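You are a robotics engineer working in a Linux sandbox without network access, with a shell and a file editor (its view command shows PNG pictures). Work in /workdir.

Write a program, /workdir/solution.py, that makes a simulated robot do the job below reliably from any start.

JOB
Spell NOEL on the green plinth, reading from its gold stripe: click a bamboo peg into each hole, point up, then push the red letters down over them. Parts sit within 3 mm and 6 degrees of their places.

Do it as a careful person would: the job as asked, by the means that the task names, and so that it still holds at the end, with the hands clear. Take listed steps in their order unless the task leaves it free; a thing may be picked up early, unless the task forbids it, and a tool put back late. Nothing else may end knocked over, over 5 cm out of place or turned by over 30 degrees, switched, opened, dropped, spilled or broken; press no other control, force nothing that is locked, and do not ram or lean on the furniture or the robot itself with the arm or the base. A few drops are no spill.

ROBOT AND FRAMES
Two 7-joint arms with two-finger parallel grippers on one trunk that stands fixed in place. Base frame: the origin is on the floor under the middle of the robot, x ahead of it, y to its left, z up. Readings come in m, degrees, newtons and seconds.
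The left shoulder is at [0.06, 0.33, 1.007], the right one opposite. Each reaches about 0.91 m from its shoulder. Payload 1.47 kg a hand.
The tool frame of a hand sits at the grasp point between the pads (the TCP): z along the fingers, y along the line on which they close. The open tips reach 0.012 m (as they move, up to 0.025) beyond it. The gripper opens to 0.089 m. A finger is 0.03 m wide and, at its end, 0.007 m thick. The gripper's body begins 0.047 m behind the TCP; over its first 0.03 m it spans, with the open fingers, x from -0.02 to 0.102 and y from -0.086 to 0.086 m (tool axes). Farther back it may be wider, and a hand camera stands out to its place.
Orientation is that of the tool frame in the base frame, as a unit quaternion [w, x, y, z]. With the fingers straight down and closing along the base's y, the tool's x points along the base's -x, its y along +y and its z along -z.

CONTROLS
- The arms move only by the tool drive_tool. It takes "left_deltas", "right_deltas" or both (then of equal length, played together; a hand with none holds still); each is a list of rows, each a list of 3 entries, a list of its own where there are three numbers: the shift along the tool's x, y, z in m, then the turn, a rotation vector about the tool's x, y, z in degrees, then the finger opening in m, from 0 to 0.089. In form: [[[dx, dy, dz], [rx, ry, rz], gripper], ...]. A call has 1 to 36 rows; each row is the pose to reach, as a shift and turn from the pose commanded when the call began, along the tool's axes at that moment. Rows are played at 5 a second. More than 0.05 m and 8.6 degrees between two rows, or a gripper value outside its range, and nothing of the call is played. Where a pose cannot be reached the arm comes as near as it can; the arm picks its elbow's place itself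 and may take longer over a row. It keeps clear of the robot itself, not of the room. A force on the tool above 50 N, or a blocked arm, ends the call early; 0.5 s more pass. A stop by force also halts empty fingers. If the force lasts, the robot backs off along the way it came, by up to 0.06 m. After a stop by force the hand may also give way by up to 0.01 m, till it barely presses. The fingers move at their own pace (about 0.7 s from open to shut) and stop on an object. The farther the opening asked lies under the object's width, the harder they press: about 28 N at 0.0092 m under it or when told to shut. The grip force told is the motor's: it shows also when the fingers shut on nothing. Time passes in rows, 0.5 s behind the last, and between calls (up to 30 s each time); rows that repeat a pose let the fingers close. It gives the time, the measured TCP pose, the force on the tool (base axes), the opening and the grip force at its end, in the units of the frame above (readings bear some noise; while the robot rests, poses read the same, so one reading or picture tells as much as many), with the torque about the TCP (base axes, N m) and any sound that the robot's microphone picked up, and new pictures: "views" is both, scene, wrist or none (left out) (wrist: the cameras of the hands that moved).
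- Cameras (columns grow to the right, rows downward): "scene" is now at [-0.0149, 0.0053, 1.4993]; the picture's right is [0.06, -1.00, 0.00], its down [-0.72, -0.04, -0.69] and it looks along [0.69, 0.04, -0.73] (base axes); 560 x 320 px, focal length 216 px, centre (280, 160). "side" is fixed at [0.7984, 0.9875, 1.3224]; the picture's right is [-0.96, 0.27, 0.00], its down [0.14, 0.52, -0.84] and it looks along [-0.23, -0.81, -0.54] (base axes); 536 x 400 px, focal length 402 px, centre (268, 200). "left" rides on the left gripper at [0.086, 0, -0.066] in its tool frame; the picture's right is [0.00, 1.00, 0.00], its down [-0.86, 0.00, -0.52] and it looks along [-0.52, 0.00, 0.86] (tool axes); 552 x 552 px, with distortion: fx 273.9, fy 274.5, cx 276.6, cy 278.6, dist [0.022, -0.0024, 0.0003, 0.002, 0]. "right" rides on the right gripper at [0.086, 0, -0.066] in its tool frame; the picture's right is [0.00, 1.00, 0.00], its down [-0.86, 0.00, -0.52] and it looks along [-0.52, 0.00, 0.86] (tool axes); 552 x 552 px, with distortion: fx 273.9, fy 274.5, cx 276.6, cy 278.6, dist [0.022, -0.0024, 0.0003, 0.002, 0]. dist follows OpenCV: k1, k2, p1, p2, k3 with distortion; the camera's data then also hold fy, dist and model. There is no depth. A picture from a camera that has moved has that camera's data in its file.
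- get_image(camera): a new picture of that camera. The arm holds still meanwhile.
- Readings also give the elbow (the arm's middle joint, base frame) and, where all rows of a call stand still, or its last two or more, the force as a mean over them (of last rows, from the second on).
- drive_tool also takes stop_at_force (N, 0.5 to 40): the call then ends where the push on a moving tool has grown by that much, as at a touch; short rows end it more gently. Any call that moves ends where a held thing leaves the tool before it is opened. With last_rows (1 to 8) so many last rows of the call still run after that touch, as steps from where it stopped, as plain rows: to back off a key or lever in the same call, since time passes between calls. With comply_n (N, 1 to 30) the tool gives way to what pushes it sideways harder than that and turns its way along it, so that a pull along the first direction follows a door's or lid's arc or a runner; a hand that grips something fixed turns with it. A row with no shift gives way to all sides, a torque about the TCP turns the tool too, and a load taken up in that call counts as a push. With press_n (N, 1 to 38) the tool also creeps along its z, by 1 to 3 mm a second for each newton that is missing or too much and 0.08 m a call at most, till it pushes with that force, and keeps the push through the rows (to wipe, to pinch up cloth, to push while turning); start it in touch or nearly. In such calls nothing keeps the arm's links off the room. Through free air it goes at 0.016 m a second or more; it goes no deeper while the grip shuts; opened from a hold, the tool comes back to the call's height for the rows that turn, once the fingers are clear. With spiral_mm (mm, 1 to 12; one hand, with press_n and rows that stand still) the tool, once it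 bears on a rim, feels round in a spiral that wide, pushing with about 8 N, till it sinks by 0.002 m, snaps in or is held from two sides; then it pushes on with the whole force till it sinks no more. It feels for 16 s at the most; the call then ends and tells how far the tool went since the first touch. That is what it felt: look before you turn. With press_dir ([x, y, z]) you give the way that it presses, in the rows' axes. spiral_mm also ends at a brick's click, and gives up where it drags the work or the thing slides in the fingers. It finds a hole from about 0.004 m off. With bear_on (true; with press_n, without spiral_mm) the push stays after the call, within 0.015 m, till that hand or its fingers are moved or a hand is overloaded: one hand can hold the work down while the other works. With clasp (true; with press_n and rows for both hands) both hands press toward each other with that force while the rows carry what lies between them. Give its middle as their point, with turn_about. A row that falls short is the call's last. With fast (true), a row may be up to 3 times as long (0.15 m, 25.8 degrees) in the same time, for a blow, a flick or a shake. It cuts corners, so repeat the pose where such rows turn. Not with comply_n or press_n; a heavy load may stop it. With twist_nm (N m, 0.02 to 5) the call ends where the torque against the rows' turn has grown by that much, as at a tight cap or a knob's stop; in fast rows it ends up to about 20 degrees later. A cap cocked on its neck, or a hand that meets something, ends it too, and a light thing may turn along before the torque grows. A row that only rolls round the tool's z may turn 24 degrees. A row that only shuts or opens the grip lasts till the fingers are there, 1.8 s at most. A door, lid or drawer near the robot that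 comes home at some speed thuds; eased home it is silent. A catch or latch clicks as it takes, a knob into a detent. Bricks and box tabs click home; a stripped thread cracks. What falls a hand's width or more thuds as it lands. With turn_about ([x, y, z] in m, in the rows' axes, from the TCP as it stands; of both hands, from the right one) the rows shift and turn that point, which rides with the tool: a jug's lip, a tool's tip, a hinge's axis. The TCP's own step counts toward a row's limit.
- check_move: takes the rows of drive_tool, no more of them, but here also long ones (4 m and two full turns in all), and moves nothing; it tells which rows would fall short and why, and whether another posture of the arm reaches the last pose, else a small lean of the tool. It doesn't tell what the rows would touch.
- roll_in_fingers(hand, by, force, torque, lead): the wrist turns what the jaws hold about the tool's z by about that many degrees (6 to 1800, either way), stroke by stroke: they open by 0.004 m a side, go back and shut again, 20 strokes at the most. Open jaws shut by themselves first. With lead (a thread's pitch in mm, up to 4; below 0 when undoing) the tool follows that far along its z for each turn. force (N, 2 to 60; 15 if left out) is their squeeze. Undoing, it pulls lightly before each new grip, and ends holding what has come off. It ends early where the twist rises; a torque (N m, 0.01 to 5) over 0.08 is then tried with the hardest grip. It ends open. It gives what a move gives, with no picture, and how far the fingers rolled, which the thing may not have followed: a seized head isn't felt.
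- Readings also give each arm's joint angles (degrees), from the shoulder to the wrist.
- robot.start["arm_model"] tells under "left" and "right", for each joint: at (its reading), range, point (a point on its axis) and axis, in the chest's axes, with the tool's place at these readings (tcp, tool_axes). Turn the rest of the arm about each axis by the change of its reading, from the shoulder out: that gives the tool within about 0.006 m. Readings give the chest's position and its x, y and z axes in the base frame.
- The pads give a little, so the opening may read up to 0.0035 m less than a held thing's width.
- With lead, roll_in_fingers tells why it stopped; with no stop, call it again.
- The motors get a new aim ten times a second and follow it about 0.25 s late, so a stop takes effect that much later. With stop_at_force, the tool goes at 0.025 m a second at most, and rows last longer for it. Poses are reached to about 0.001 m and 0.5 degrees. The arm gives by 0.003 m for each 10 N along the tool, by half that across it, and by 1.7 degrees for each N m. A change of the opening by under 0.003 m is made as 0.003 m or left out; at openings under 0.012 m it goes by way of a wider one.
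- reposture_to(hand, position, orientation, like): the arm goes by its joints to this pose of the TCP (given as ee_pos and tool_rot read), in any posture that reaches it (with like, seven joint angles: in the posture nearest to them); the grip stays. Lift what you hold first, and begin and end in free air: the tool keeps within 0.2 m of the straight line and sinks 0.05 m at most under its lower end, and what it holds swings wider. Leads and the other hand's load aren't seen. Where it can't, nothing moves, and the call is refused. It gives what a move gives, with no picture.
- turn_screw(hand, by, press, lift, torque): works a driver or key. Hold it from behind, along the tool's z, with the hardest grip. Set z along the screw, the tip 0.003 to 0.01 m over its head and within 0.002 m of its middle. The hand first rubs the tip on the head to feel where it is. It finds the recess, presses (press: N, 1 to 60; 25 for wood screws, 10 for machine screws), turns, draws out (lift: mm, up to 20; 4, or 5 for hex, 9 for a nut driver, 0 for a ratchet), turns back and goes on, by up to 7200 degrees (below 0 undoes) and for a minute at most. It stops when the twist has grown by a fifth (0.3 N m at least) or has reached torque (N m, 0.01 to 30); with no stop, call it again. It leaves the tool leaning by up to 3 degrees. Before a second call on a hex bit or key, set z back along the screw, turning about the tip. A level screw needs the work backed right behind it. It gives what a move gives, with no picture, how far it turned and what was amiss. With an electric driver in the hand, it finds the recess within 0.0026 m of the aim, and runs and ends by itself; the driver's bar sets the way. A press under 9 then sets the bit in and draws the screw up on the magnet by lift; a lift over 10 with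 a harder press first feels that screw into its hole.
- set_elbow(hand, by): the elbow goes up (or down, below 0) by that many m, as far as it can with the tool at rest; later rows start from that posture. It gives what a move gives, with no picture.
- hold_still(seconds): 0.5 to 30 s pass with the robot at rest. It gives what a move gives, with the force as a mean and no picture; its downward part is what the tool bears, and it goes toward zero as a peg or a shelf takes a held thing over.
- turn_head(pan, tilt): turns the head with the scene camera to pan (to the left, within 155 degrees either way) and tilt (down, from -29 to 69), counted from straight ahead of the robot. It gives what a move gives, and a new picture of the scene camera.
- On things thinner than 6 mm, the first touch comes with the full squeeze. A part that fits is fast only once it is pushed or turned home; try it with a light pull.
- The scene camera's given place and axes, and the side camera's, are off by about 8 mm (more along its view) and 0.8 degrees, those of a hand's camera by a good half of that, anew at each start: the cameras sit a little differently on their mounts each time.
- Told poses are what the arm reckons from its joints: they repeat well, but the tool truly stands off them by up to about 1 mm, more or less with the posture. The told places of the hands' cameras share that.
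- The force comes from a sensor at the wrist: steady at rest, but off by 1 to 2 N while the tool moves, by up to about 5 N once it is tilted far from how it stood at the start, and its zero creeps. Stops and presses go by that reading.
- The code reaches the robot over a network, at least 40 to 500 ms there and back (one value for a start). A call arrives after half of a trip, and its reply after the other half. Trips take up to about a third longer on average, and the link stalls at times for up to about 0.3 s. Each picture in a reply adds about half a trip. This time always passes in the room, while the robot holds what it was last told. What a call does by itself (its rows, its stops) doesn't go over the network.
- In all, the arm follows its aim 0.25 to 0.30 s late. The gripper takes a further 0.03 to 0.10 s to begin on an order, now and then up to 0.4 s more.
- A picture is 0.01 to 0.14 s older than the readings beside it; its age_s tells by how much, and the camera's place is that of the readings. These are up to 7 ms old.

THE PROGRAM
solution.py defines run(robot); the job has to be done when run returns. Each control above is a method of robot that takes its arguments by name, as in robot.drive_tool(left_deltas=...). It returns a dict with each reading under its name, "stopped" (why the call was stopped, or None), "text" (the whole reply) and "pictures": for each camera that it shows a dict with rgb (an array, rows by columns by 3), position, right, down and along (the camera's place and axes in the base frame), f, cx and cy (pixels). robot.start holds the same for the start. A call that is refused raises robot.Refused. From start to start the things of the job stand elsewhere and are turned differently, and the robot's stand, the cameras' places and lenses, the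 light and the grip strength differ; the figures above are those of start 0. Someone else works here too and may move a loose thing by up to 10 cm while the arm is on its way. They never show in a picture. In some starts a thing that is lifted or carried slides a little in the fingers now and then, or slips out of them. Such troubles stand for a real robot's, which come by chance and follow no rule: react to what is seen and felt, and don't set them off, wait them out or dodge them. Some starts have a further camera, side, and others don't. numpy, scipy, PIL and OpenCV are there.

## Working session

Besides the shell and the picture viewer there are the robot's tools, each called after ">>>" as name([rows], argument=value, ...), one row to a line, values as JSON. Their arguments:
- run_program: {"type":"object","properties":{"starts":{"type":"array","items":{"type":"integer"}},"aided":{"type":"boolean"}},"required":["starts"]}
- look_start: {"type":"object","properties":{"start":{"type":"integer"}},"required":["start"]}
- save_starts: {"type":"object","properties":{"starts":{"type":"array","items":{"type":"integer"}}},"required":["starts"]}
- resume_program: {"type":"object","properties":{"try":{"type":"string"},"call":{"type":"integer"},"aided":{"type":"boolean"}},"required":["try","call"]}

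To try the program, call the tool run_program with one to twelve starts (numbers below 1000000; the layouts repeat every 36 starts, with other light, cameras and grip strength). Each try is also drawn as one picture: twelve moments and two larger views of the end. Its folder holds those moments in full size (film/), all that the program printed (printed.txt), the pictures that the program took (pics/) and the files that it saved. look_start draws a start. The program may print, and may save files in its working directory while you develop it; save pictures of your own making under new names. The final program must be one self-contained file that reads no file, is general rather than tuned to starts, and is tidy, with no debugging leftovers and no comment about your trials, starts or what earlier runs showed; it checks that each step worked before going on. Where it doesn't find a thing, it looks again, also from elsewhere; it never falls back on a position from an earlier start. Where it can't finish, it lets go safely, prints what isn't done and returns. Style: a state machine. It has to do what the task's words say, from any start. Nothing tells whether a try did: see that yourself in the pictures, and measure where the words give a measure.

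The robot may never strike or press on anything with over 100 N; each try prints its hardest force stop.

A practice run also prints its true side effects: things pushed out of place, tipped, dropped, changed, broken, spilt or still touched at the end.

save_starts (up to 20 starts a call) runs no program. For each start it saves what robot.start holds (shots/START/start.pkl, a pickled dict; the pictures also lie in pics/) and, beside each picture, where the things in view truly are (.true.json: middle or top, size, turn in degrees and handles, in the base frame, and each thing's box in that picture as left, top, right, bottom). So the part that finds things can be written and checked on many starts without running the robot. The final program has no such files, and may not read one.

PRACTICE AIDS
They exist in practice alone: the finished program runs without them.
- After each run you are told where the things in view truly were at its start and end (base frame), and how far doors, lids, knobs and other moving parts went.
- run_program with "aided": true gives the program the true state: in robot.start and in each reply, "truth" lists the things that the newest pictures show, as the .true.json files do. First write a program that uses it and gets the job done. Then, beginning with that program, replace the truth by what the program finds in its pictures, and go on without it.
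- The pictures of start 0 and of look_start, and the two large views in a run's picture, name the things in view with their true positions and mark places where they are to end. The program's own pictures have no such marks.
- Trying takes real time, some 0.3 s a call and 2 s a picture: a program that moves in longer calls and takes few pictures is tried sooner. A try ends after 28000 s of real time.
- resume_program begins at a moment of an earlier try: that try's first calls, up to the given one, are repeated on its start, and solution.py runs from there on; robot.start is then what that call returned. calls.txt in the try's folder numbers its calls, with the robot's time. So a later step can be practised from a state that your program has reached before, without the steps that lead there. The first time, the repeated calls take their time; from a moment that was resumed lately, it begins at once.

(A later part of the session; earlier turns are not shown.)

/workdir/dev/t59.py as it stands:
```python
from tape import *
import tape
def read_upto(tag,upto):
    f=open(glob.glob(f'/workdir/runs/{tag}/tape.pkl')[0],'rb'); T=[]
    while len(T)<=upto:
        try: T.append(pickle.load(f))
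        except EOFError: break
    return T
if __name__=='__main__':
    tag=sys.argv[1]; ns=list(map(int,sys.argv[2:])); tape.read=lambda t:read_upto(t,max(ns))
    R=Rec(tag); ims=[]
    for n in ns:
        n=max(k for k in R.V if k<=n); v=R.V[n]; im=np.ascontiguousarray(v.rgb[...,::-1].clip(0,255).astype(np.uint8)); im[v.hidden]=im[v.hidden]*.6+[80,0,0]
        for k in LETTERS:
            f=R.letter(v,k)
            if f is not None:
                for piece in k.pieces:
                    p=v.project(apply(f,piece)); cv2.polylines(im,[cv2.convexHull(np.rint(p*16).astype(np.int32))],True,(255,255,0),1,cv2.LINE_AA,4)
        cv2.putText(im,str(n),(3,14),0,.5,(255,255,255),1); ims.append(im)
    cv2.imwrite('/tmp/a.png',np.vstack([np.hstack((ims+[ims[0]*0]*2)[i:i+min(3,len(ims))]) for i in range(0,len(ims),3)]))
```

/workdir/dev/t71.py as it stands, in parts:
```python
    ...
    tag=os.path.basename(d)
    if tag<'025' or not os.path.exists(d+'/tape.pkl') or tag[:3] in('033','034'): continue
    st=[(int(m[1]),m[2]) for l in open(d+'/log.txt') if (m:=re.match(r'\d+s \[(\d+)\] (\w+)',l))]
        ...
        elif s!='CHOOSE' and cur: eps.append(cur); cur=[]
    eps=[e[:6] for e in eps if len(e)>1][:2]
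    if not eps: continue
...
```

View /tmp/a.png

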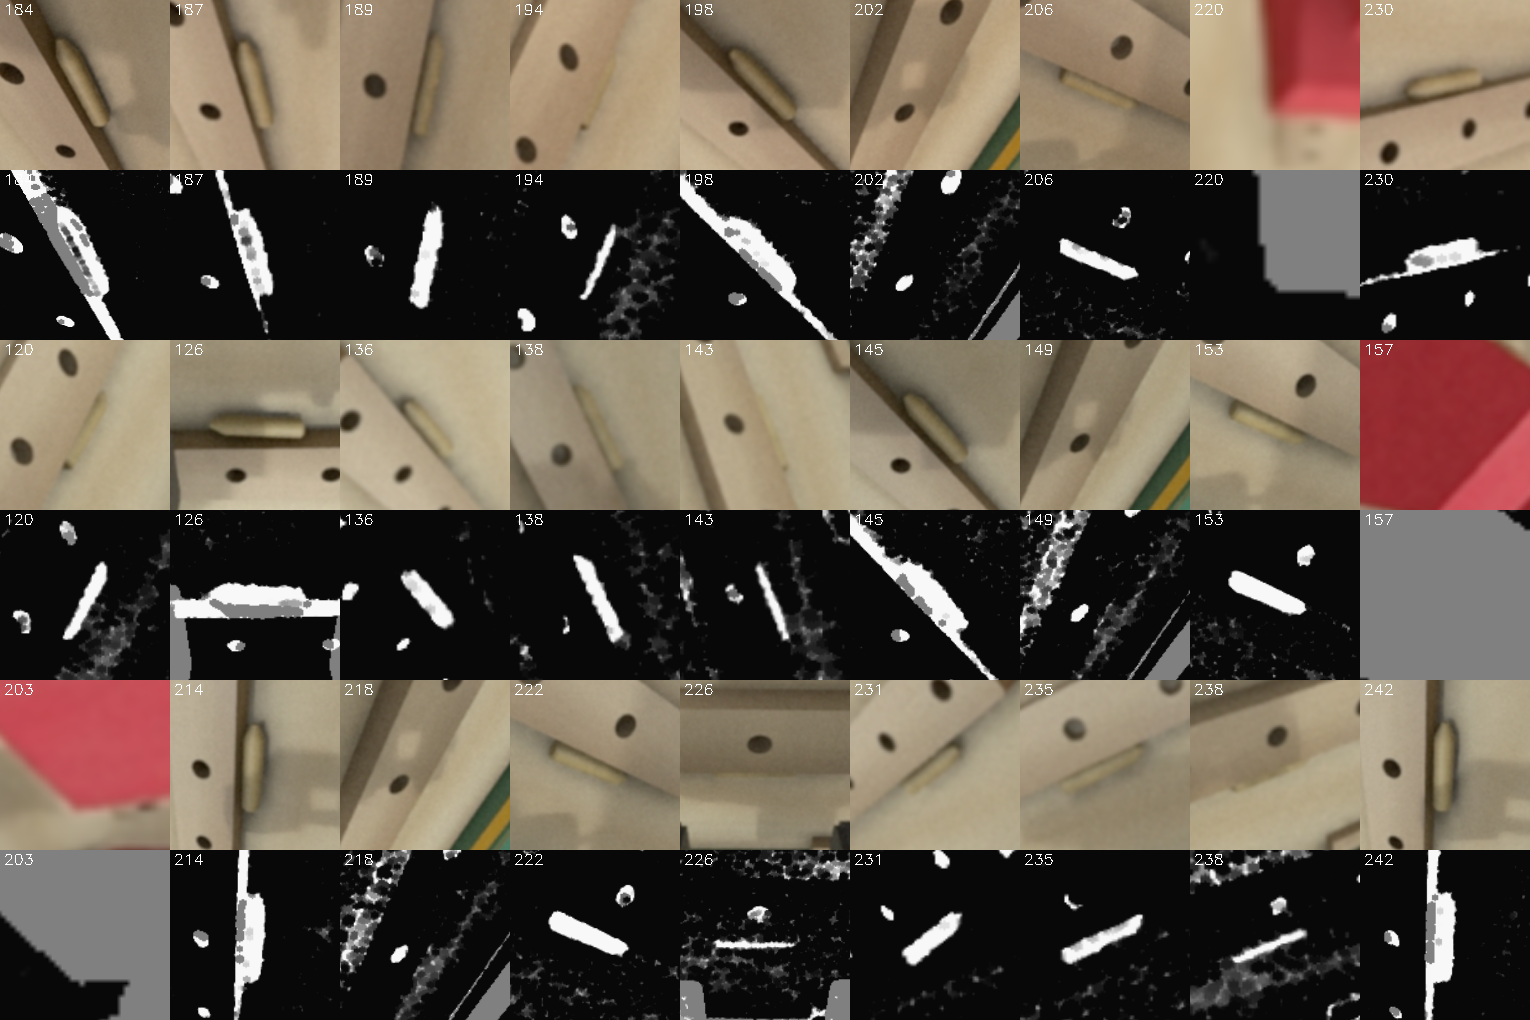

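```bash
cd /workdir/dev; sed -i "s/if tag<'025' or/if tag<sys.argv[1] or/; s/if len(e)>1\]\[:2\]/if len(e)>1][:3]/" t71.py; python3 t71.py 036 | tr '\n' ' '; python3 t72.py '036*'; cat ../src/a_geometry.py | sed -n 1,171p
```

```text
036_start1 [2, 2] 036_start14 [2, 2, 2] 036_start16 [2, 2] 036_start17 [2, 2, 2] 036_start2 [2, 2, 2] 036_start20 [2, 6, 6] 036_start28 [2, 2] 036_start3 [2, 2, 6] 036_start4 [2, 2] 036_start7 [2, 2] 036_start8 [2, 2] 036_start9 [2, 2] 036_14_105: 2.0mm t90/90 h-100 | 036_14_192: 1.3mm t94/90 h-99 | 036_14_215: 0.8mm t90/90 h-99 | 036_16_121: 1.3mm t90/90 h-101 | 036_16_200: 1.4mm t90/90 h-126 | 036_17_110: 1.3mm t90/90 h74 | 036_17_137: 1.0mm t90/90 h16 | 036_17_200: 0.9mm t90/90 h-83 | 036_1_103: 0.5mm t0/0 h0 | 036_1_172: 0.9mm t90/90 h-77 | 036_20_108: 1.8mm t94/90 h85 | 036_20_133:lxll. | 036_20_226:l.x. 2.3mm t91/90 h90 | 036_28_112: 2.2mm t0/0 h-0 | 036_28_181: 3.7mm t90/90 h139 | 036_2_101: 1.2mm t0/0 h0 | 036_2_155: 0.8mm t91/90 h-107 | 036_2_170: 0.4mm t91/90 h-107 | 036_3_165: 1.9mm t90/90 h85 | 036_3_184:l...F7. | 036_3_98: 1.5mm t90/90 h113 | 036_4_113: 0.7mm t90/90 h147 | 036_4_181: 1.3mm t90/90 h84 | 036_7_113: 0.7mm t0/0 h-0 | 036_7_179: 0.5mm t90/90 h-103 | 036_8_113: 2.0mm t90/90 h84 | 036_8_198: 2.2mm t90/90 h79 | 036_9_111: 0.5mm t90/90 h80 | 036_9_196: 0.7mm t90/90 h-107
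{'false': 1, 1: 26, 'none': 2, 5: 1}
"""Spell NOEL on the green plinth: click the pegs into its holes, then push the letters over them.

Lengths are in metres, angles in degrees, and poses are 4 x 4 matrices in the base frame.
The frames of the plinth and of a letter have x to the reader's right, y away from the
reader and z up.  The job itself is the state machine `Job` at the end of the file.
"""
import collections
import enum
import functools
import itertools
import math
from dataclasses import dataclass, replace

import cv2
import numpy as np
from scipy import ndimage
from scipy.optimize import least_squares
from scipy.spatial.transform import Rotation

MM = 0.001
X, Y, Z = np.eye(3)
DOWN = np.diag([-1.0, 1.0, -1.0])      # fingers down, hand camera on the robot's side


class Trouble(Exception):
    """A step did not work out; the job looks again and goes on."""


# ---------------------------------------------------------------------------- geometry

def rot(axis, degrees):
    return Rotation.from_rotvec(np.asarray(axis, float) * math.radians(degrees)).as_matrix()


def pose(position=(0, 0, 0), rotation=np.eye(3)):
    """One pose, or a stack of them if the arguments are stacks."""
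    position, rotation = np.asarray(position, float), np.asarray(rotation, float)
    result = np.zeros(np.broadcast_shapes(position.shape[:-1], rotation.shape[:-2]) + (4, 4))
    result[..., :3, :3], result[..., :3, 3], result[..., 3, 3] = rotation, position, 1
    return result


def inverse(frame):
    return np.linalg.inv(frame)


def apply(frame, points):
    """Points given in a frame (or in each of a stack of frames), as seen from outside it."""
    points = np.asarray(points)
    moved = np.atleast_2d(points) @ np.swapaxes(frame[..., :3, :3], -1, -2) + frame[..., None, :3, 3]
    return moved[..., 0, :] if points.ndim == 1 else moved


def raised(frame, height):
    return pose(Z * height) @ frame


def nudge(six):
    """The pose of a shift and a rotation vector in radians."""
    return pose(six[:3], Rotation.from_rotvec(six[3:]).as_matrix())


def turn_of(frame):
    return Rotation.from_matrix(frame[..., :3, :3]).as_rotvec(degrees=True)


def apart(first, second):
    """Distance and angle between two poses."""
    step = inverse(first) @ second
    return np.linalg.norm(step[..., :3, 3], axis=-1), np.linalg.norm(turn_of(step), axis=-1)


def unit(vector):
    return vector / (np.linalg.norm(vector, axis=-1, keepdims=True) + 1e-12)


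def heading_of(vector):
    return np.degrees(np.arctan2(vector[..., 1], vector[..., 0]))


def slant_of(vector):
    """Angle between a unit vector and straight up."""
    return np.degrees(np.arccos(np.clip(vector[..., 2], -1, 1)))


def wrapped(degrees):
    return (degrees + 180) % 360 - 180


def pointing(heading, tilt):
    """Tool orientation with the fingers tilted from straight down toward a heading."""
    return rot(Z, heading) @ rot(Y, -tilt) @ DOWN


def swing_and_twist(frame):
    """A tool orientation as a twist about the vertical, followed by a swing away from it."""
    fingers = frame[:3, 2]
    swing = unit(np.cross(-Z, fingers)) * math.radians(slant_of(-fingers))
    rest = Rotation.from_rotvec(-swing).as_matrix() @ frame[:3, :3] @ DOWN
    return swing, heading_of(rest[:, 0])


def glide(start, end, long_way=False, step=0.03):
    """Tool poses along a straight line, without the start, close enough to be played as rows."""
    (swing0, twist0), (swing1, twist1) = swing_and_twist(start), swing_and_twist(end)
    twist = wrapped(twist1 - twist0)
    if long_way:
        twist -= math.copysign(360, twist)
    shift = end[:3, 3] - start[:3, 3]
    angle = math.hypot(twist, math.degrees(np.linalg.norm(swing1 - swing0)))
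    count = max(1, math.ceil(np.linalg.norm(shift) / step), math.ceil(angle / 7))
    part = np.arange(1, count + 1)[:, None] / count
    turns = (Rotation.from_rotvec(swing0 + part * (swing1 - swing0))
             * Rotation.from_rotvec(Z * np.radians(twist0 + part * twist)))
    return pose(start[:3, 3] + part * shift, turns.as_matrix() @ DOWN)


def backed(tool, distance):
    """A tool pose drawn back along its fingers."""
    return tool @ pose(-Z * distance)


def block(xs, ys, zs):
    """The corners of a box with limits in millimetres, as a 2 x 2 x 2 x 3 array."""
    return np.array(list(itertools.product(xs, ys, zs)), float).reshape(2, 2, 2, 3) * MM


def skin(corners, spacing):
    """Points all over the faces of a block."""
    lengths = [np.linalg.norm(np.diff(corners, axis=k), axis=-1).max() for k in range(3)]
    parts = [np.linspace(0, 1, math.ceil(length / spacing) + 1) for length in lengths]
    points = np.einsum('ai,bj,ck,ijkd->abcd', *[np.c_[1 - p, p] for p in parts], corners)
    outer = np.ones(points.shape[:3], bool)
    outer[1:-1, 1:-1, 1:-1] = False
    return points[outer]


# ---------------------------------------------------------------------------- the hand

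WIDE_OPEN = 0.089
CAMERA_PLACE = np.array([0.086, 0.0, -0.066])
CAMERA_AIM = 17                        # from the fingers' direction to the free part of the picture
HAND_BODY = [block((-22, 32), (-55, 55), (-110, -48)), block((-38, 38), (-55, 55), (-165, -110)),
             block((-57, -22), (-19, 19), (-122, -82)), block((72, 114), (-16, 16), (-102, -60)),
             block((32, 80), (-14, 14), (-128, -88)), block((-42, 42), (-42, 42), (-290, -165))]


def finger_reach(opening):
    """How far the finger tips lie beyond the TCP."""
    return np.interp(opening / MM, [0, 8, 20, 40, 70, 89], [24.2, 24.9, 25.1, 24.1, 18.6, 11.8]) * MM


def finger_blocks(opening):
    inner, tip = opening / MM / 2, finger_reach(opening) / MM
    bend_y = np.interp(opening / MM, [8, 30, 70, 89], [57, 67, 82, 88])
    bend_z = np.interp(opening / MM, [8, 30, 70, 89], [-44, -50, -65, -75])
    link = block((-7, 7), (inner, bend_y), (bend_z - 14, bend_z + 6))
    link[:, 0, 1, 1:] = np.array([inner + 18, tip - 44]) * MM
    link[:, 0, 0, 1] = 0.02
    finger = [block((-15, 15), (inner, inner + 7), (tip - 42, tip)),
              block((-8, 8), (inner + 7, inner + 14), (tip - 44, tip - 11)),
              block((-13, 13), (inner, inner + 18), (tip - 56, tip - 43)), link]
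    return finger + [part * [1, -1, 1] for part in finger]


@functools.lru_cache(None)
def hand_points(opening):
    return np.vstack([skin(part, 0.007) for part in finger_blocks(opening)]
                     + [skin(part, 0.014) for part in HAND_BODY])
```

```bash
cd /workdir && wc -l src/*.py && cat src/a_geometry.py src/b_arm.py src/c_view.py
```

```text
   171 src/a_geometry.py
   226 src/b_arm.py
   148 src/c_view.py
   106 src/d_plinth.py
   130 src/e_solids.py
   309 src/f_things.py
   139 src/g_room.py
   299 src/h_plans.py
   289 src/i_scene.py
   664 src/j_job.py
  2481 total
"""Spell NOEL on the green plinth: click the pegs into its holes, then push the letters over them.

Lengths are in metres, angles in degrees, and poses are 4 x 4 matrices in the base frame.
The frames of the plinth and of a letter have x to the reader's right, y away from the
reader and z up.  The job itself is the state machine `Job` at the end of the file.
"""
import collections
import enum
import functools
import itertools
import math
from dataclasses import dataclass, replace

import cv2
import numpy as np
from scipy import ndimage
from scipy.optimize import least_squares
from scipy.spatial.transform import Rotation

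MM = 0.001
X, Y, Z = np.eye(3)
DOWN = np.diag([-1.0, 1.0, -1.0])      # fingers down, hand camera on the robot's side


class Trouble(Exception):
    """A step did not work out; the job looks again and goes on."""


# ---------------------------------------------------------------------------- geometry

def rot(axis, degrees):
    return Rotation.from_rotvec(np.asarray(axis, float) * math.radians(degrees)).as_matrix()


def pose(position=(0, 0, 0), rotation=np.eye(3)):
    """One pose, or a stack of them if the arguments are stacks."""
    position, rotation = np.asarray(position, float), np.asarray(rotation, float)
    result = np.zeros(np.broadcast_shapes(position.shape[:-1], rotation.shape[:-2]) + (4, 4))
    result[..., :3, :3], result[..., :3, 3], result[..., 3, 3] = rotation, position, 1
    return result


def inverse(frame):
    return np.linalg.inv(frame)


def apply(frame, points):
    """Points given in a frame (or in each of a stack of frames), as seen from outside it."""
    points = np.asarray(points)
    moved = np.atleast_2d(points) @ np.swapaxes(frame[..., :3, :3], -1, -2) + frame[..., None, :3, 3]
    return moved[..., 0, :] if points.ndim == 1 else moved


def raised(frame, height):
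    return pose(Z * height) @ frame


def nudge(six):
    """The pose of a shift and a rotation vector in radians."""
    return pose(six[:3], Rotation.from_rotvec(six[3:]).as_matrix())


def turn_of(frame):
    return Rotation.from_matrix(frame[..., :3, :3]).as_rotvec(degrees=True)


def apart(first, second):
    """Distance and angle between two poses."""
    step = inverse(first) @ second
    return np.linalg.norm(step[..., :3, 3], axis=-1), np.linalg.norm(turn_of(step), axis=-1)


def unit(vector):
    return vector / (np.linalg.norm(vector, axis=-1, keepdims=True) + 1e-12)


def heading_of(vector):
    return np.degrees(np.arctan2(vector[..., 1], vector[..., 0]))


def slant_of(vector):
    """Angle between a unit vector and straight up."""
    return np.degrees(np.arccos(np.clip(vector[..., 2], -1, 1)))


def wrapped(degrees):
    return (degrees + 180) % 360 - 180


def pointing(heading, tilt):
    """Tool orientation with the fingers tilted from straight down toward a heading."""
    return rot(Z, heading) @ rot(Y, -tilt) @ DOWN


def swing_and_twist(frame):
    """A tool orientation as a twist about the vertical, followed by a swing away from it."""
    fingers = frame[:3, 2]
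    swing = unit(np.cross(-Z, fingers)) * math.radians(slant_of(-fingers))
    rest = Rotation.from_rotvec(-swing).as_matrix() @ frame[:3, :3] @ DOWN
    return swing, heading_of(rest[:, 0])


def glide(start, end, long_way=False, step=0.03):
    """Tool poses along a straight line, without the start, close enough to be played as rows."""
    (swing0, twist0), (swing1, twist1) = swing_and_twist(start), swing_and_twist(end)
    twist = wrapped(twist1 - twist0)
    if long_way:
        twist -= math.copysign(360, twist)
    shift = end[:3, 3] - start[:3, 3]
    angle = math.hypot(twist, math.degrees(np.linalg.norm(swing1 - swing0)))
    count = max(1, math.ceil(np.linalg.norm(shift) / step), math.ceil(angle / 7))
    part = np.arange(1, count + 1)[:, None] / count
    turns = (Rotation.from_rotvec(swing0 + part * (swing1 - swing0))
             * Rotation.from_rotvec(Z * np.radians(twist0 + part * twist)))
    return pose(start[:3, 3] + part * shift, turns.as_matrix() @ DOWN)


def backed(tool, distance):
    """A tool pose drawn back along its fingers."""
    return tool @ pose(-Z * distance)


def block(xs, ys, zs):
    """The corners of a box with limits in millimetres, as a 2 x 2 x 2 x 3 array."""
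    return np.array(list(itertools.product(xs, ys, zs)), float).reshape(2, 2, 2, 3) * MM


def skin(corners, spacing):
    """Points all over the faces of a block."""
    lengths = [np.linalg.norm(np.diff(corners, axis=k), axis=-1).max() for k in range(3)]
    parts = [np.linspace(0, 1, math.ceil(length / spacing) + 1) for length in lengths]
    points = np.einsum('ai,bj,ck,ijkd->abcd', *[np.c_[1 - p, p] for p in parts], corners)
    outer = np.ones(points.shape[:3], bool)
    outer[1:-1, 1:-1, 1:-1] = False
    return points[outer]


# ---------------------------------------------------------------------------- the hand

WIDE_OPEN = 0.089
CAMERA_PLACE = np.array([0.086, 0.0, -0.066])
CAMERA_AIM = 17                        # from the fingers' direction to the free part of the picture
HAND_BODY = [block((-22, 32), (-55, 55), (-110, -48)), block((-38, 38), (-55, 55), (-165, -110)),
             block((-57, -22), (-19, 19), (-122, -82)), block((72, 114), (-16, 16), (-102, -60)),
             block((32, 80), (-14, 14), (-128, -88)), block((-42, 42), (-42, 42), (-290, -165))]


def finger_reach(opening):
    """How far the finger tips lie beyond the TCP."""
    return np.interp(opening / MM, [0, 8, 20, 40, 70, 89], [24.2, 24.9, 25.1, 24.1, 18.6, 11.8]) * MM


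def finger_blocks(opening):
    inner, tip = opening / MM / 2, finger_reach(opening) / MM
    bend_y = np.interp(opening / MM, [8, 30, 70, 89], [57, 67, 82, 88])
    bend_z = np.interp(opening / MM, [8, 30, 70, 89], [-44, -50, -65, -75])
    link = block((-7, 7), (inner, bend_y), (bend_z - 14, bend_z + 6))
    link[:, 0, 1, 1:] = np.array([inner + 18, tip - 44]) * MM
    link[:, 0, 0, 1] = 0.02
    finger = [block((-15, 15), (inner, inner + 7), (tip - 42, tip)),
              block((-8, 8), (inner + 7, inner + 14), (tip - 44, tip - 11)),
              block((-13, 13), (inner, inner + 18), (tip - 56, tip - 43)), link]
    return finger + [part * [1, -1, 1] for part in finger]


@functools.lru_cache(None)
def hand_points(opening):
    return np.vstack([skin(part, 0.007) for part in finger_blocks(opening)]
                     + [skin(part, 0.014) for part in HAND_BODY])


# ---------------------------------------------------------------------------- the arms

class Kinematics:
    """The arm model, for many postures (rows of seven angles in radians) at once."""

    ARM_LENGTH, WRIST_OFFSET, HAND_LENGTH = 0.649, 0.076, 0.247

    def __init__(self, model, chest):
        self.at = np.radians(model['at'])
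        self.limits = np.radians(np.array(model['range']) + [7, -7]).T
        self.points = np.array(model['point']) + chest
        self.axes = unit(np.array(model['axis']))
        self.tool = pose(np.array(model['tcp']) + chest,
                         Rotation.from_matrix(np.array(model['tool_axes']).T).as_matrix())
        self.cross = np.array([np.cross(np.eye(3), axis) for axis in self.axes])
        self.shoulder = self.points[0]

    def forward(self, postures):
        """The tool's pose, and a point on each joint's axis with that axis."""
        angles = (postures - self.at)[..., None, None]
        turns = np.eye(3) + np.sin(angles) * self.cross + (1 - np.cos(angles)) * (self.cross @ self.cross)
        rotation, shift, points, axes = np.tile(np.eye(3), (len(postures), 1, 1)), 0, [], []
        for joint in range(7):
            points.append(rotation @ self.points[joint] + shift)
            axes.append(rotation @ self.axes[joint])
            rotation = rotation @ turns[:, joint]
            shift = points[-1] - rotation @ self.points[joint]
        return pose(shift, rotation) @ self.tool, np.stack(points, 1), np.stack(axes, 1)

    def solve(self, goal, postures, rounds):
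        """Postures moved toward the goal, and how far each of them stays off it."""
        for round_ in range(rounds + 1):
            tool, points, axes = self.forward(postures)
            error = np.hstack([goal[:3, 3] - tool[:, :3, 3],
                               0.3 * np.radians(turn_of(goal @ inverse(tool)))])
            miss = np.linalg.norm(error, axis=1)
            if round_ == rounds or miss.max() < 0.3 * MM:
                return postures, miss
            slope = np.concatenate([np.cross(axes, tool[:, None, :3, 3] - points), 0.3 * axes], 2)
            normal = np.swapaxes(slope, 1, 2) @ slope + 2e-4 * np.eye(6)
            step = (slope @ np.linalg.solve(normal, error[..., None]))[..., 0]
            step *= np.minimum(1, 0.4 / (np.abs(step).max(1, keepdims=True) + 1e-9))
            postures = np.clip(postures + step, *self.limits)

    def strain(self, postures):
        """How far postures are from an easy one with the elbow up."""
        elbow_drop = 0.3 + self.shoulder[2] - self.forward(postures)[1][:, 3, 2]
        return (4 * elbow_drop + 20 * np.maximum(0, elbow_drop - 0.22) + 0.15 * (postures[:, [0, 2, 4]] ** 2).sum(1)
                + 2 * np.maximum(0, 0.3 - postures[:, 5]) + 2 * np.maximum(0, np.abs(postures[:, 6]) - 2.7))

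    def postures_for(self, goal):
        """Up to six postures with the elbow up that reach the goal, the easiest first."""
        facing = math.radians(heading_of(goal[:3, 3] - self.shoulder)) * self.axes[0, 2]
        seeds = [[facing + 0.6 * lean, 0.5, -lean, 1.4, wrist, 1.1, roll]
                 for lean in (-0.7, 0, 0.7) for wrist in (-1, 0, 1) for roll in (-2.3, 0, 2.3)]
        postures, miss = self.solve(goal, np.array(seeds), 25)
        strain, kept = self.strain(postures), []
        for index in np.argsort(strain):
            if miss[index] < MM and strain[index] < 3 and len(kept) < 6 \
                    and all(np.abs(postures[index] - other).max() > 0.3 for other in kept):
                kept.append(postures[index])
        return np.reshape(kept, (-1, 7))

    def follow(self, postures, path):
        """The postures along a path, from each of those that can follow it without a jump."""
        trails = np.array(postures)[:, None]
        rolls = self.roll(np.concatenate([self.forward(trails[:1, 0])[0], path]))
        if np.abs(np.diff(rolls)).max(initial=0) > 180:
            return trails[:0]
        for goal in path:
            if len(trails):
                moved, miss = self.solve(goal, trails[:, -1], 5)
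                good = (miss < 2 * MM) & (np.abs(moved - trails[:, -1]).max(1) < 0.6)
                trails = np.concatenate([trails, moved[:, None]], 1)[good]
        return trails

    def links(self, posture):
        """Shoulder, elbow, wrist, the back of the hand and the TCP."""
        tool, joints, _ = self.forward(posture.reshape(1, 7))
        return np.vstack([joints[0, [0, 3, 4]], apply(tool[0], [[0, 0, -self.HAND_LENGTH], [0, 0, 0]])])

    def shoulder_from_wrist(self, tools):
        """Where the shoulder lies from the back of the hand, along the tool's axes."""
        return np.einsum('...i,...ij->...j', self.shoulder - tools[..., :3, 3], tools[..., :3, :3]) \
            + Z * self.HAND_LENGTH

    def spare_reach(self, tools):
        """By how much the arm could be shorter and still reach these poses."""
        x, y, z = np.moveaxis(self.shoulder_from_wrist(tools), -1, 0)
        return self.ARM_LENGTH - np.hypot(z, np.hypot(x, y) - self.WRIST_OFFSET)

    def roll(self, tools):
        """About the angle of the last joint; its stops lie where the camera faces the shoulder."""
        return heading_of(-self.shoulder_from_wrist(tools))

    def effort(self, tools):
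        """A rough cost of holding these poses; infinite for those out of reach."""
        spare, tilt = self.spare_reach(tools), slant_of(-tools[..., :3, 2])
        bend = slant_of(-unit(self.shoulder_from_wrist(tools)))
        cost = ((tilt / 60) ** 2 + 1.5 * np.clip(1 - spare / 0.04, 0, 1) ** 2
                + np.clip((np.abs(self.roll(tools)) - 150) / 20, 0, 2) + np.clip((50 - bend) / 20, 0, 2))
        return np.where((spare > 0.004) & (tilt < 77), cost, np.inf)

    def within_reach(self, tool, spare=0.02):
        """The pose, drawn level toward the shoulder as far as is needed to reach it."""
        inward = unit((self.shoulder - tool[:3, 3]) * [1, 1, 0])
        tools = pose(np.arange(0, 0.3, 0.005)[:, None] * inward) @ tool
        return tools[np.argmax(self.spare_reach(tools) >= spare)]


class Arm:
    """One arm: its readings, its commanded pose and the calls that move it."""

    def __init__(self, robot, readings, side):
        self.robot, self.readings, self.side = robot, readings, side
        self.outward = 1 if side == 'left' else -1
        self.model = Kinematics(readings['arm_model'][side], np.array(readings['chest position']))
        self.commanded, self.opening = self.tool, WIDE_OPEN
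        self.mount_error = np.eye(4)
        self.board_yellow, self.board_warmth = 0.32, 0.15       # the board's colour in this hand's camera
        self.clicks = 0                         # heard while this arm worked

    def note(self, reply):
        self.readings.update(reply)
        self.clicks += 'snap' in str(reply.get('heard'))

    def read(self, name):
        return self.readings[f'{self.side}_{name}']

    @property
    def tool(self):
        w, x, y, z = self.read('tool_rot')
        return pose(self.read('ee_pos'), Rotation.from_quat([x, y, z, w]).as_matrix())

    @property
    def posture(self):
        return np.radians([self.read('joint angles')])

    @property
    def width(self):
        return self.read('grip_width')

    @property
    def links(self):
        return self.model.links(self.posture)

    def rows(self, path):
        """The rows for a path; their rotation vectors grow on past half a turn."""
        steps, rows, turned = inverse(self.commanded) @ path, [], 0 * Z
        for shift, turn in zip(steps[:, :3, 3], turn_of(steps)):
            ways = np.array([turn, turn - 360 * unit(turn)])
            turned = ways[np.linalg.norm(ways - turned, axis=1).argmin()]
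            rows.append([shift.tolist(), turned.tolist(), float(self.opening)])
        return rows

    def drive(self, path, touching=False, **options):
        """Play a path of tool poses; the reply of the last call tells whether it was stopped."""
        for first in range(0, len(path), 36):
            part = np.asarray(path[first:first + 36])
            reply = self.robot.drive_tool(**{f'{self.side}_deltas': self.rows(part)}, **options)
            self.note(reply)
            self.commanded = part[-1]
            if reply['stopped'] or 'press_n' in options:
                self.commanded = self.tool
                return reply
        distance, angle = apart(self.commanded, self.tool)
        if not touching and (distance > 2 * MM or angle > 1.5):
            self.note(self.robot.hold_still(seconds=0.5))
            distance, angle = apart(self.commanded, self.tool)
            if distance > 2 * MM or angle > 1.5:
                self.commanded = self.tool
        return reply

    def move(self, path, **options):
        """Play a path through free air, and make sure that the tool has come to its end."""
        reply = self.drive([*path, path[-1]], **options)
        if not reply['stopped'] and not self.is_at(path[-1], 1.5 * MM):
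            reply = self.drive(glide(self.commanded, path[-1]))
        if reply['stopped'] or not self.is_at(path[-1], 6 * MM):
            raise Trouble(f"the {self.side} hand did not get there ({reply['stopped'] or 'out of reach'})")

    def can_follow(self, path):
        """Ask the robot whether the hand would get along a path."""
        picked = np.unique(np.linspace(0, len(path) - 1, 36).round().astype(int))
        reply = self.robot.check_move(**{f'{self.side}_deltas': self.rows(np.asarray(path)[picked])})
        return f'{self.side} hand would fall short' not in reply

    def move_to(self, goal, step=0.03, **options):
        self.move(glide(self.commanded, goal, step=step), **options)

    def touch_down(self, goal, force):
        """Go slowly straight down to a goal, or until the push has grown by a force."""
        above = raised(goal, self.commanded[2, 3] - goal[2, 3])
        return self.drive([*glide(above, goal, step=1.2 * MM), goal], touching=True, stop_at_force=force)

    def press(self, force, give, stirring, drift=0 * Z):
        """Press straight down while stirring (rows of mm ahead and aside), and give way to a push from the side."""
        aside = self.commanded[:3, 1]
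        shifts = stirring * MM @ [unit(np.cross(aside, Z)), aside] + np.linspace(0, drift, len(stirring))
        self.drive(pose(shifts) @ self.commanded, press_n=force, comply_n=give,
                   press_dir=(-self.commanded[2, :3]).tolist())
        self.note(self.robot.hold_still(seconds=0.5))
        self.commanded = self.tool

    def is_at(self, goal, tolerance):
        distance, angle = apart(goal, self.tool)
        return distance < tolerance and angle < tolerance / MM

    def open_to(self, opening):
        if opening != self.opening:
            self.opening = opening
            self.drive([self.commanded] * 2, touching=True)

    def reposture(self, goal, posture):
        """Go by the joints; False if the robot finds no way."""
        x, y, z, w = Rotation.from_matrix(goal[:3, :3]).as_quat()
        try:
            reply = self.robot.reposture_to(hand=self.side, position=goal[:3, 3].tolist(),
                                            orientation=[w, x, y, z], like=np.degrees(posture).tolist())
        except self.robot.Refused:
            return False
        self.note(reply)
        self.commanded = goal if self.is_at(goal, 2 * MM) and not reply['stopped'] else self.tool
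        return self.is_at(goal, 0.01)


# ---------------------------------------------------------------------------- pictures

class View:
    """An undistorted picture with its camera, and what the robot hides of it."""

    def __init__(self, picture, arms, carrier=None):
        self.carrier = carrier
        self.told = pose(picture['position'], Rotation.from_matrix(
            np.array([picture['right'], picture['down'], picture['along']]).T).as_matrix())
        self.focal = np.array([picture['f'], picture.get('fy', picture['f'])])
        self.centre = np.array([picture['cx'], picture['cy']]) - 0.5
        rgb = np.ascontiguousarray(picture['rgb'])
        if 'dist' in picture:
            matrix = np.vstack([np.c_[np.diag(self.focal), self.centre], Z])
            maps = cv2.initUndistortRectifyMap(matrix, np.array(picture['dist']), None, matrix,
                                               rgb.shape[1::-1], cv2.CV_32FC1)
            rgb = cv2.remap(rgb, *maps, cv2.INTER_CUBIC, borderMode=cv2.BORDER_REPLICATE)
        self.rgb = cv2.GaussianBlur(rgb.astype(np.float32), (0, 0), 0.7)
        self.shape = rgb.shape[:2]
        self.arms = [(arm is carrier, arm.tool, arm.width, arm.links) for arm in arms]

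    @property
    def camera(self):
        return self.told @ self.carrier.mount_error if self.carrier else self.told

    def project(self, points, camera=None):
        """Pixels of points; those behind the camera land far outside the picture."""
        camera = self.camera if camera is None else camera
        seen = (points - camera[:3, 3]) @ camera[:3, :3]
        pixels = seen[..., :2] / np.maximum(seen[..., 2:], 1e-3) * self.focal + self.centre
        return np.where(seen[..., 2:] > 1e-3, np.clip(pixels, -5000, 5000), -5000)

    def scale_at(self, points):
        """Pixels per metre at these points."""
        return self.focal[0] / np.maximum(self.depths(points), 0.02)

    def on_level(self, pixels, height):
        """Where the rays of pixels meet a level plane."""
        camera = self.camera
        rays = np.c_[(pixels - self.centre) / self.focal, np.ones(len(pixels))] @ camera[:3, :3].T
        return camera[:3, 3] + rays * ((height - camera[2, 3]) / np.minimum(rays[:, 2:], -1e-3))

    def sample(self, image, points, outside=0.0):
        """Values of an image of this view's size at the pixels of points."""
        return sample(np.asarray(image, np.float32), self.project(points), outside)

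    def sees(self, points):
        return self.sample(self.hidden, points, outside=1) < 0.5

    def cover(self, blocks):
        """Mask of what convex solids, each given by its corners, cover of the picture."""
        mask = np.zeros(self.shape, np.uint8)
        for corners in blocks:
            points = skin(corners, 0.04)
            points = points[self.depths(points) > 0.015]
            if len(points) > 2:
                cv2.fillConvexPoly(mask, cv2.convexHull(np.rint(self.project(points)).astype(np.int32)), 1)
        return mask

    def recalibrated(self):
        for name in ('hidden', 'red', 'bamboo', 'pale'):
            self.__dict__.pop(name, None)

    def depths(self, points):
        camera = self.camera
        return (points - camera[:3, 3]) @ camera[:3, 2]

    def hidden(self):
        mask = np.zeros(self.shape, np.uint8)
        for own, tool, width, links in self.arms:
            parts = finger_blocks(width) + ([] if own else HAND_BODY)
            mask |= cv2.dilate(self.cover([apply(tool, part) for part in parts]), disc(7 if own else 3))
            if own:
                mask[-110:] = 1
                continue
            for start, end in itertools.pairwise(links[:4]):
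                for point in np.linspace(start, end, 12):
                    if self.scale_at(point) < self.focal[0] / 0.08:
                        cv2.circle(mask, np.rint(self.project(point)).astype(int).tolist(),
                                   int(0.075 * self.scale_at(point)), 1, -1)
        return mask > 0

    def green(self):
        red, green, blue = np.moveaxis(self.rgb, 2, 0)
        return (green > 1.25 * red + 2) & (green > 1.05 * blue)

    def wood(self):
        red, green, blue = np.moveaxis(self.rgb, 2, 0)
        return (red > 1.03 * green) & (red < 1.8 * green) & (green > 1.14 * blue) & (red > 25)

    def yellow(self):
        """Yellowness, the same in light and shadow: white < table < board < bamboo < gold."""
        return np.log((self.rgb[..., :2].min(2).clip(0) + 4) / (self.rgb[..., 2].clip(0) + 4))

    @property
    def warmth(self):
        """Red against green: bamboo < board < rack, each of them more so in shadow."""
        return np.log((self.rgb[..., 0].clip(0) + 4) / (self.rgb[..., 1].clip(0) + 4))

    def red(self):
        """From 1 on the letters' red to -1 on other colours, and 0 where the picture can't tell."""
        red, others = self.rgb[..., 0], self.rgb[..., 1:].max(2)
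        redness = np.clip((red - 1.9 * others - 4) / (0.3 * red + 4), -1, 1)
        doubt = np.where(self.hidden, 0, np.where(grown(self.green, 1), 0.3, 1))
        return np.where(redness < 0, redness * doubt, redness).astype(np.float32)

    def bamboo(self):
        """The same for the colour of the pegs; the plinth's shaded wall is as yellow, but less warm."""
        yellower, warmer = self.yellow - self.carrier.board_yellow, self.warmth - self.carrier.board_warmth
        gold = grown(cv2.blur(yellower, (3, 3)) > 0.42, 2)
        likeness = np.clip((yellower - np.clip(warmer, -0.02, 0.12) - 0.06) / 0.03, -1, warmer > 0.4 * yellower - 0.09)
        likeness = cv2.morphologyEx(likeness, cv2.MORPH_CLOSE, disc(2))
        unsure = gold | (likeness < 0) & (self.hidden | grown(self.red > 0, 1))
        return np.where(unsure, 0, likeness).astype(np.float32)

    def pale(self):
        """The same for white, grey and black, which belong to neither the table nor the kit."""
        pale = (self.yellow < self.carrier.board_yellow - 0.2) & ~self.green
        return np.where(self.hidden | grown(self.red > 0, 1), 0, 2 * pale - 1).astype(np.float32)


def grown(mask, radius):
    return cv2.dilate(mask.astype(np.uint8), disc(radius)) > 0


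def disc(radius):
    return cv2.getStructuringElement(cv2.MORPH_ELLIPSE, (2 * radius + 1,) * 2)


def sample(image, pixels, outside=0.0):
    """Interpolated values of a float32 image at an array of pixels of any shape."""
    flat = pixels.reshape(-1, 2).astype(np.float32)
    padded = np.pad(flat, ((0, -len(flat) % 256 if len(flat) else 256), (0, 0))).reshape(-1, 256, 2)
    values = cv2.remap(image, padded, None, cv2.INTER_LINEAR, borderValue=(outside,) * 3)
    return values.reshape(-1, *image.shape[2:])[:len(flat)].reshape(pixels.shape[:-1] + image.shape[2:])


def level_grid(xs, ys, height):
    return np.stack(np.broadcast_arrays(xs[:, None], ys[None], height), -1)
```

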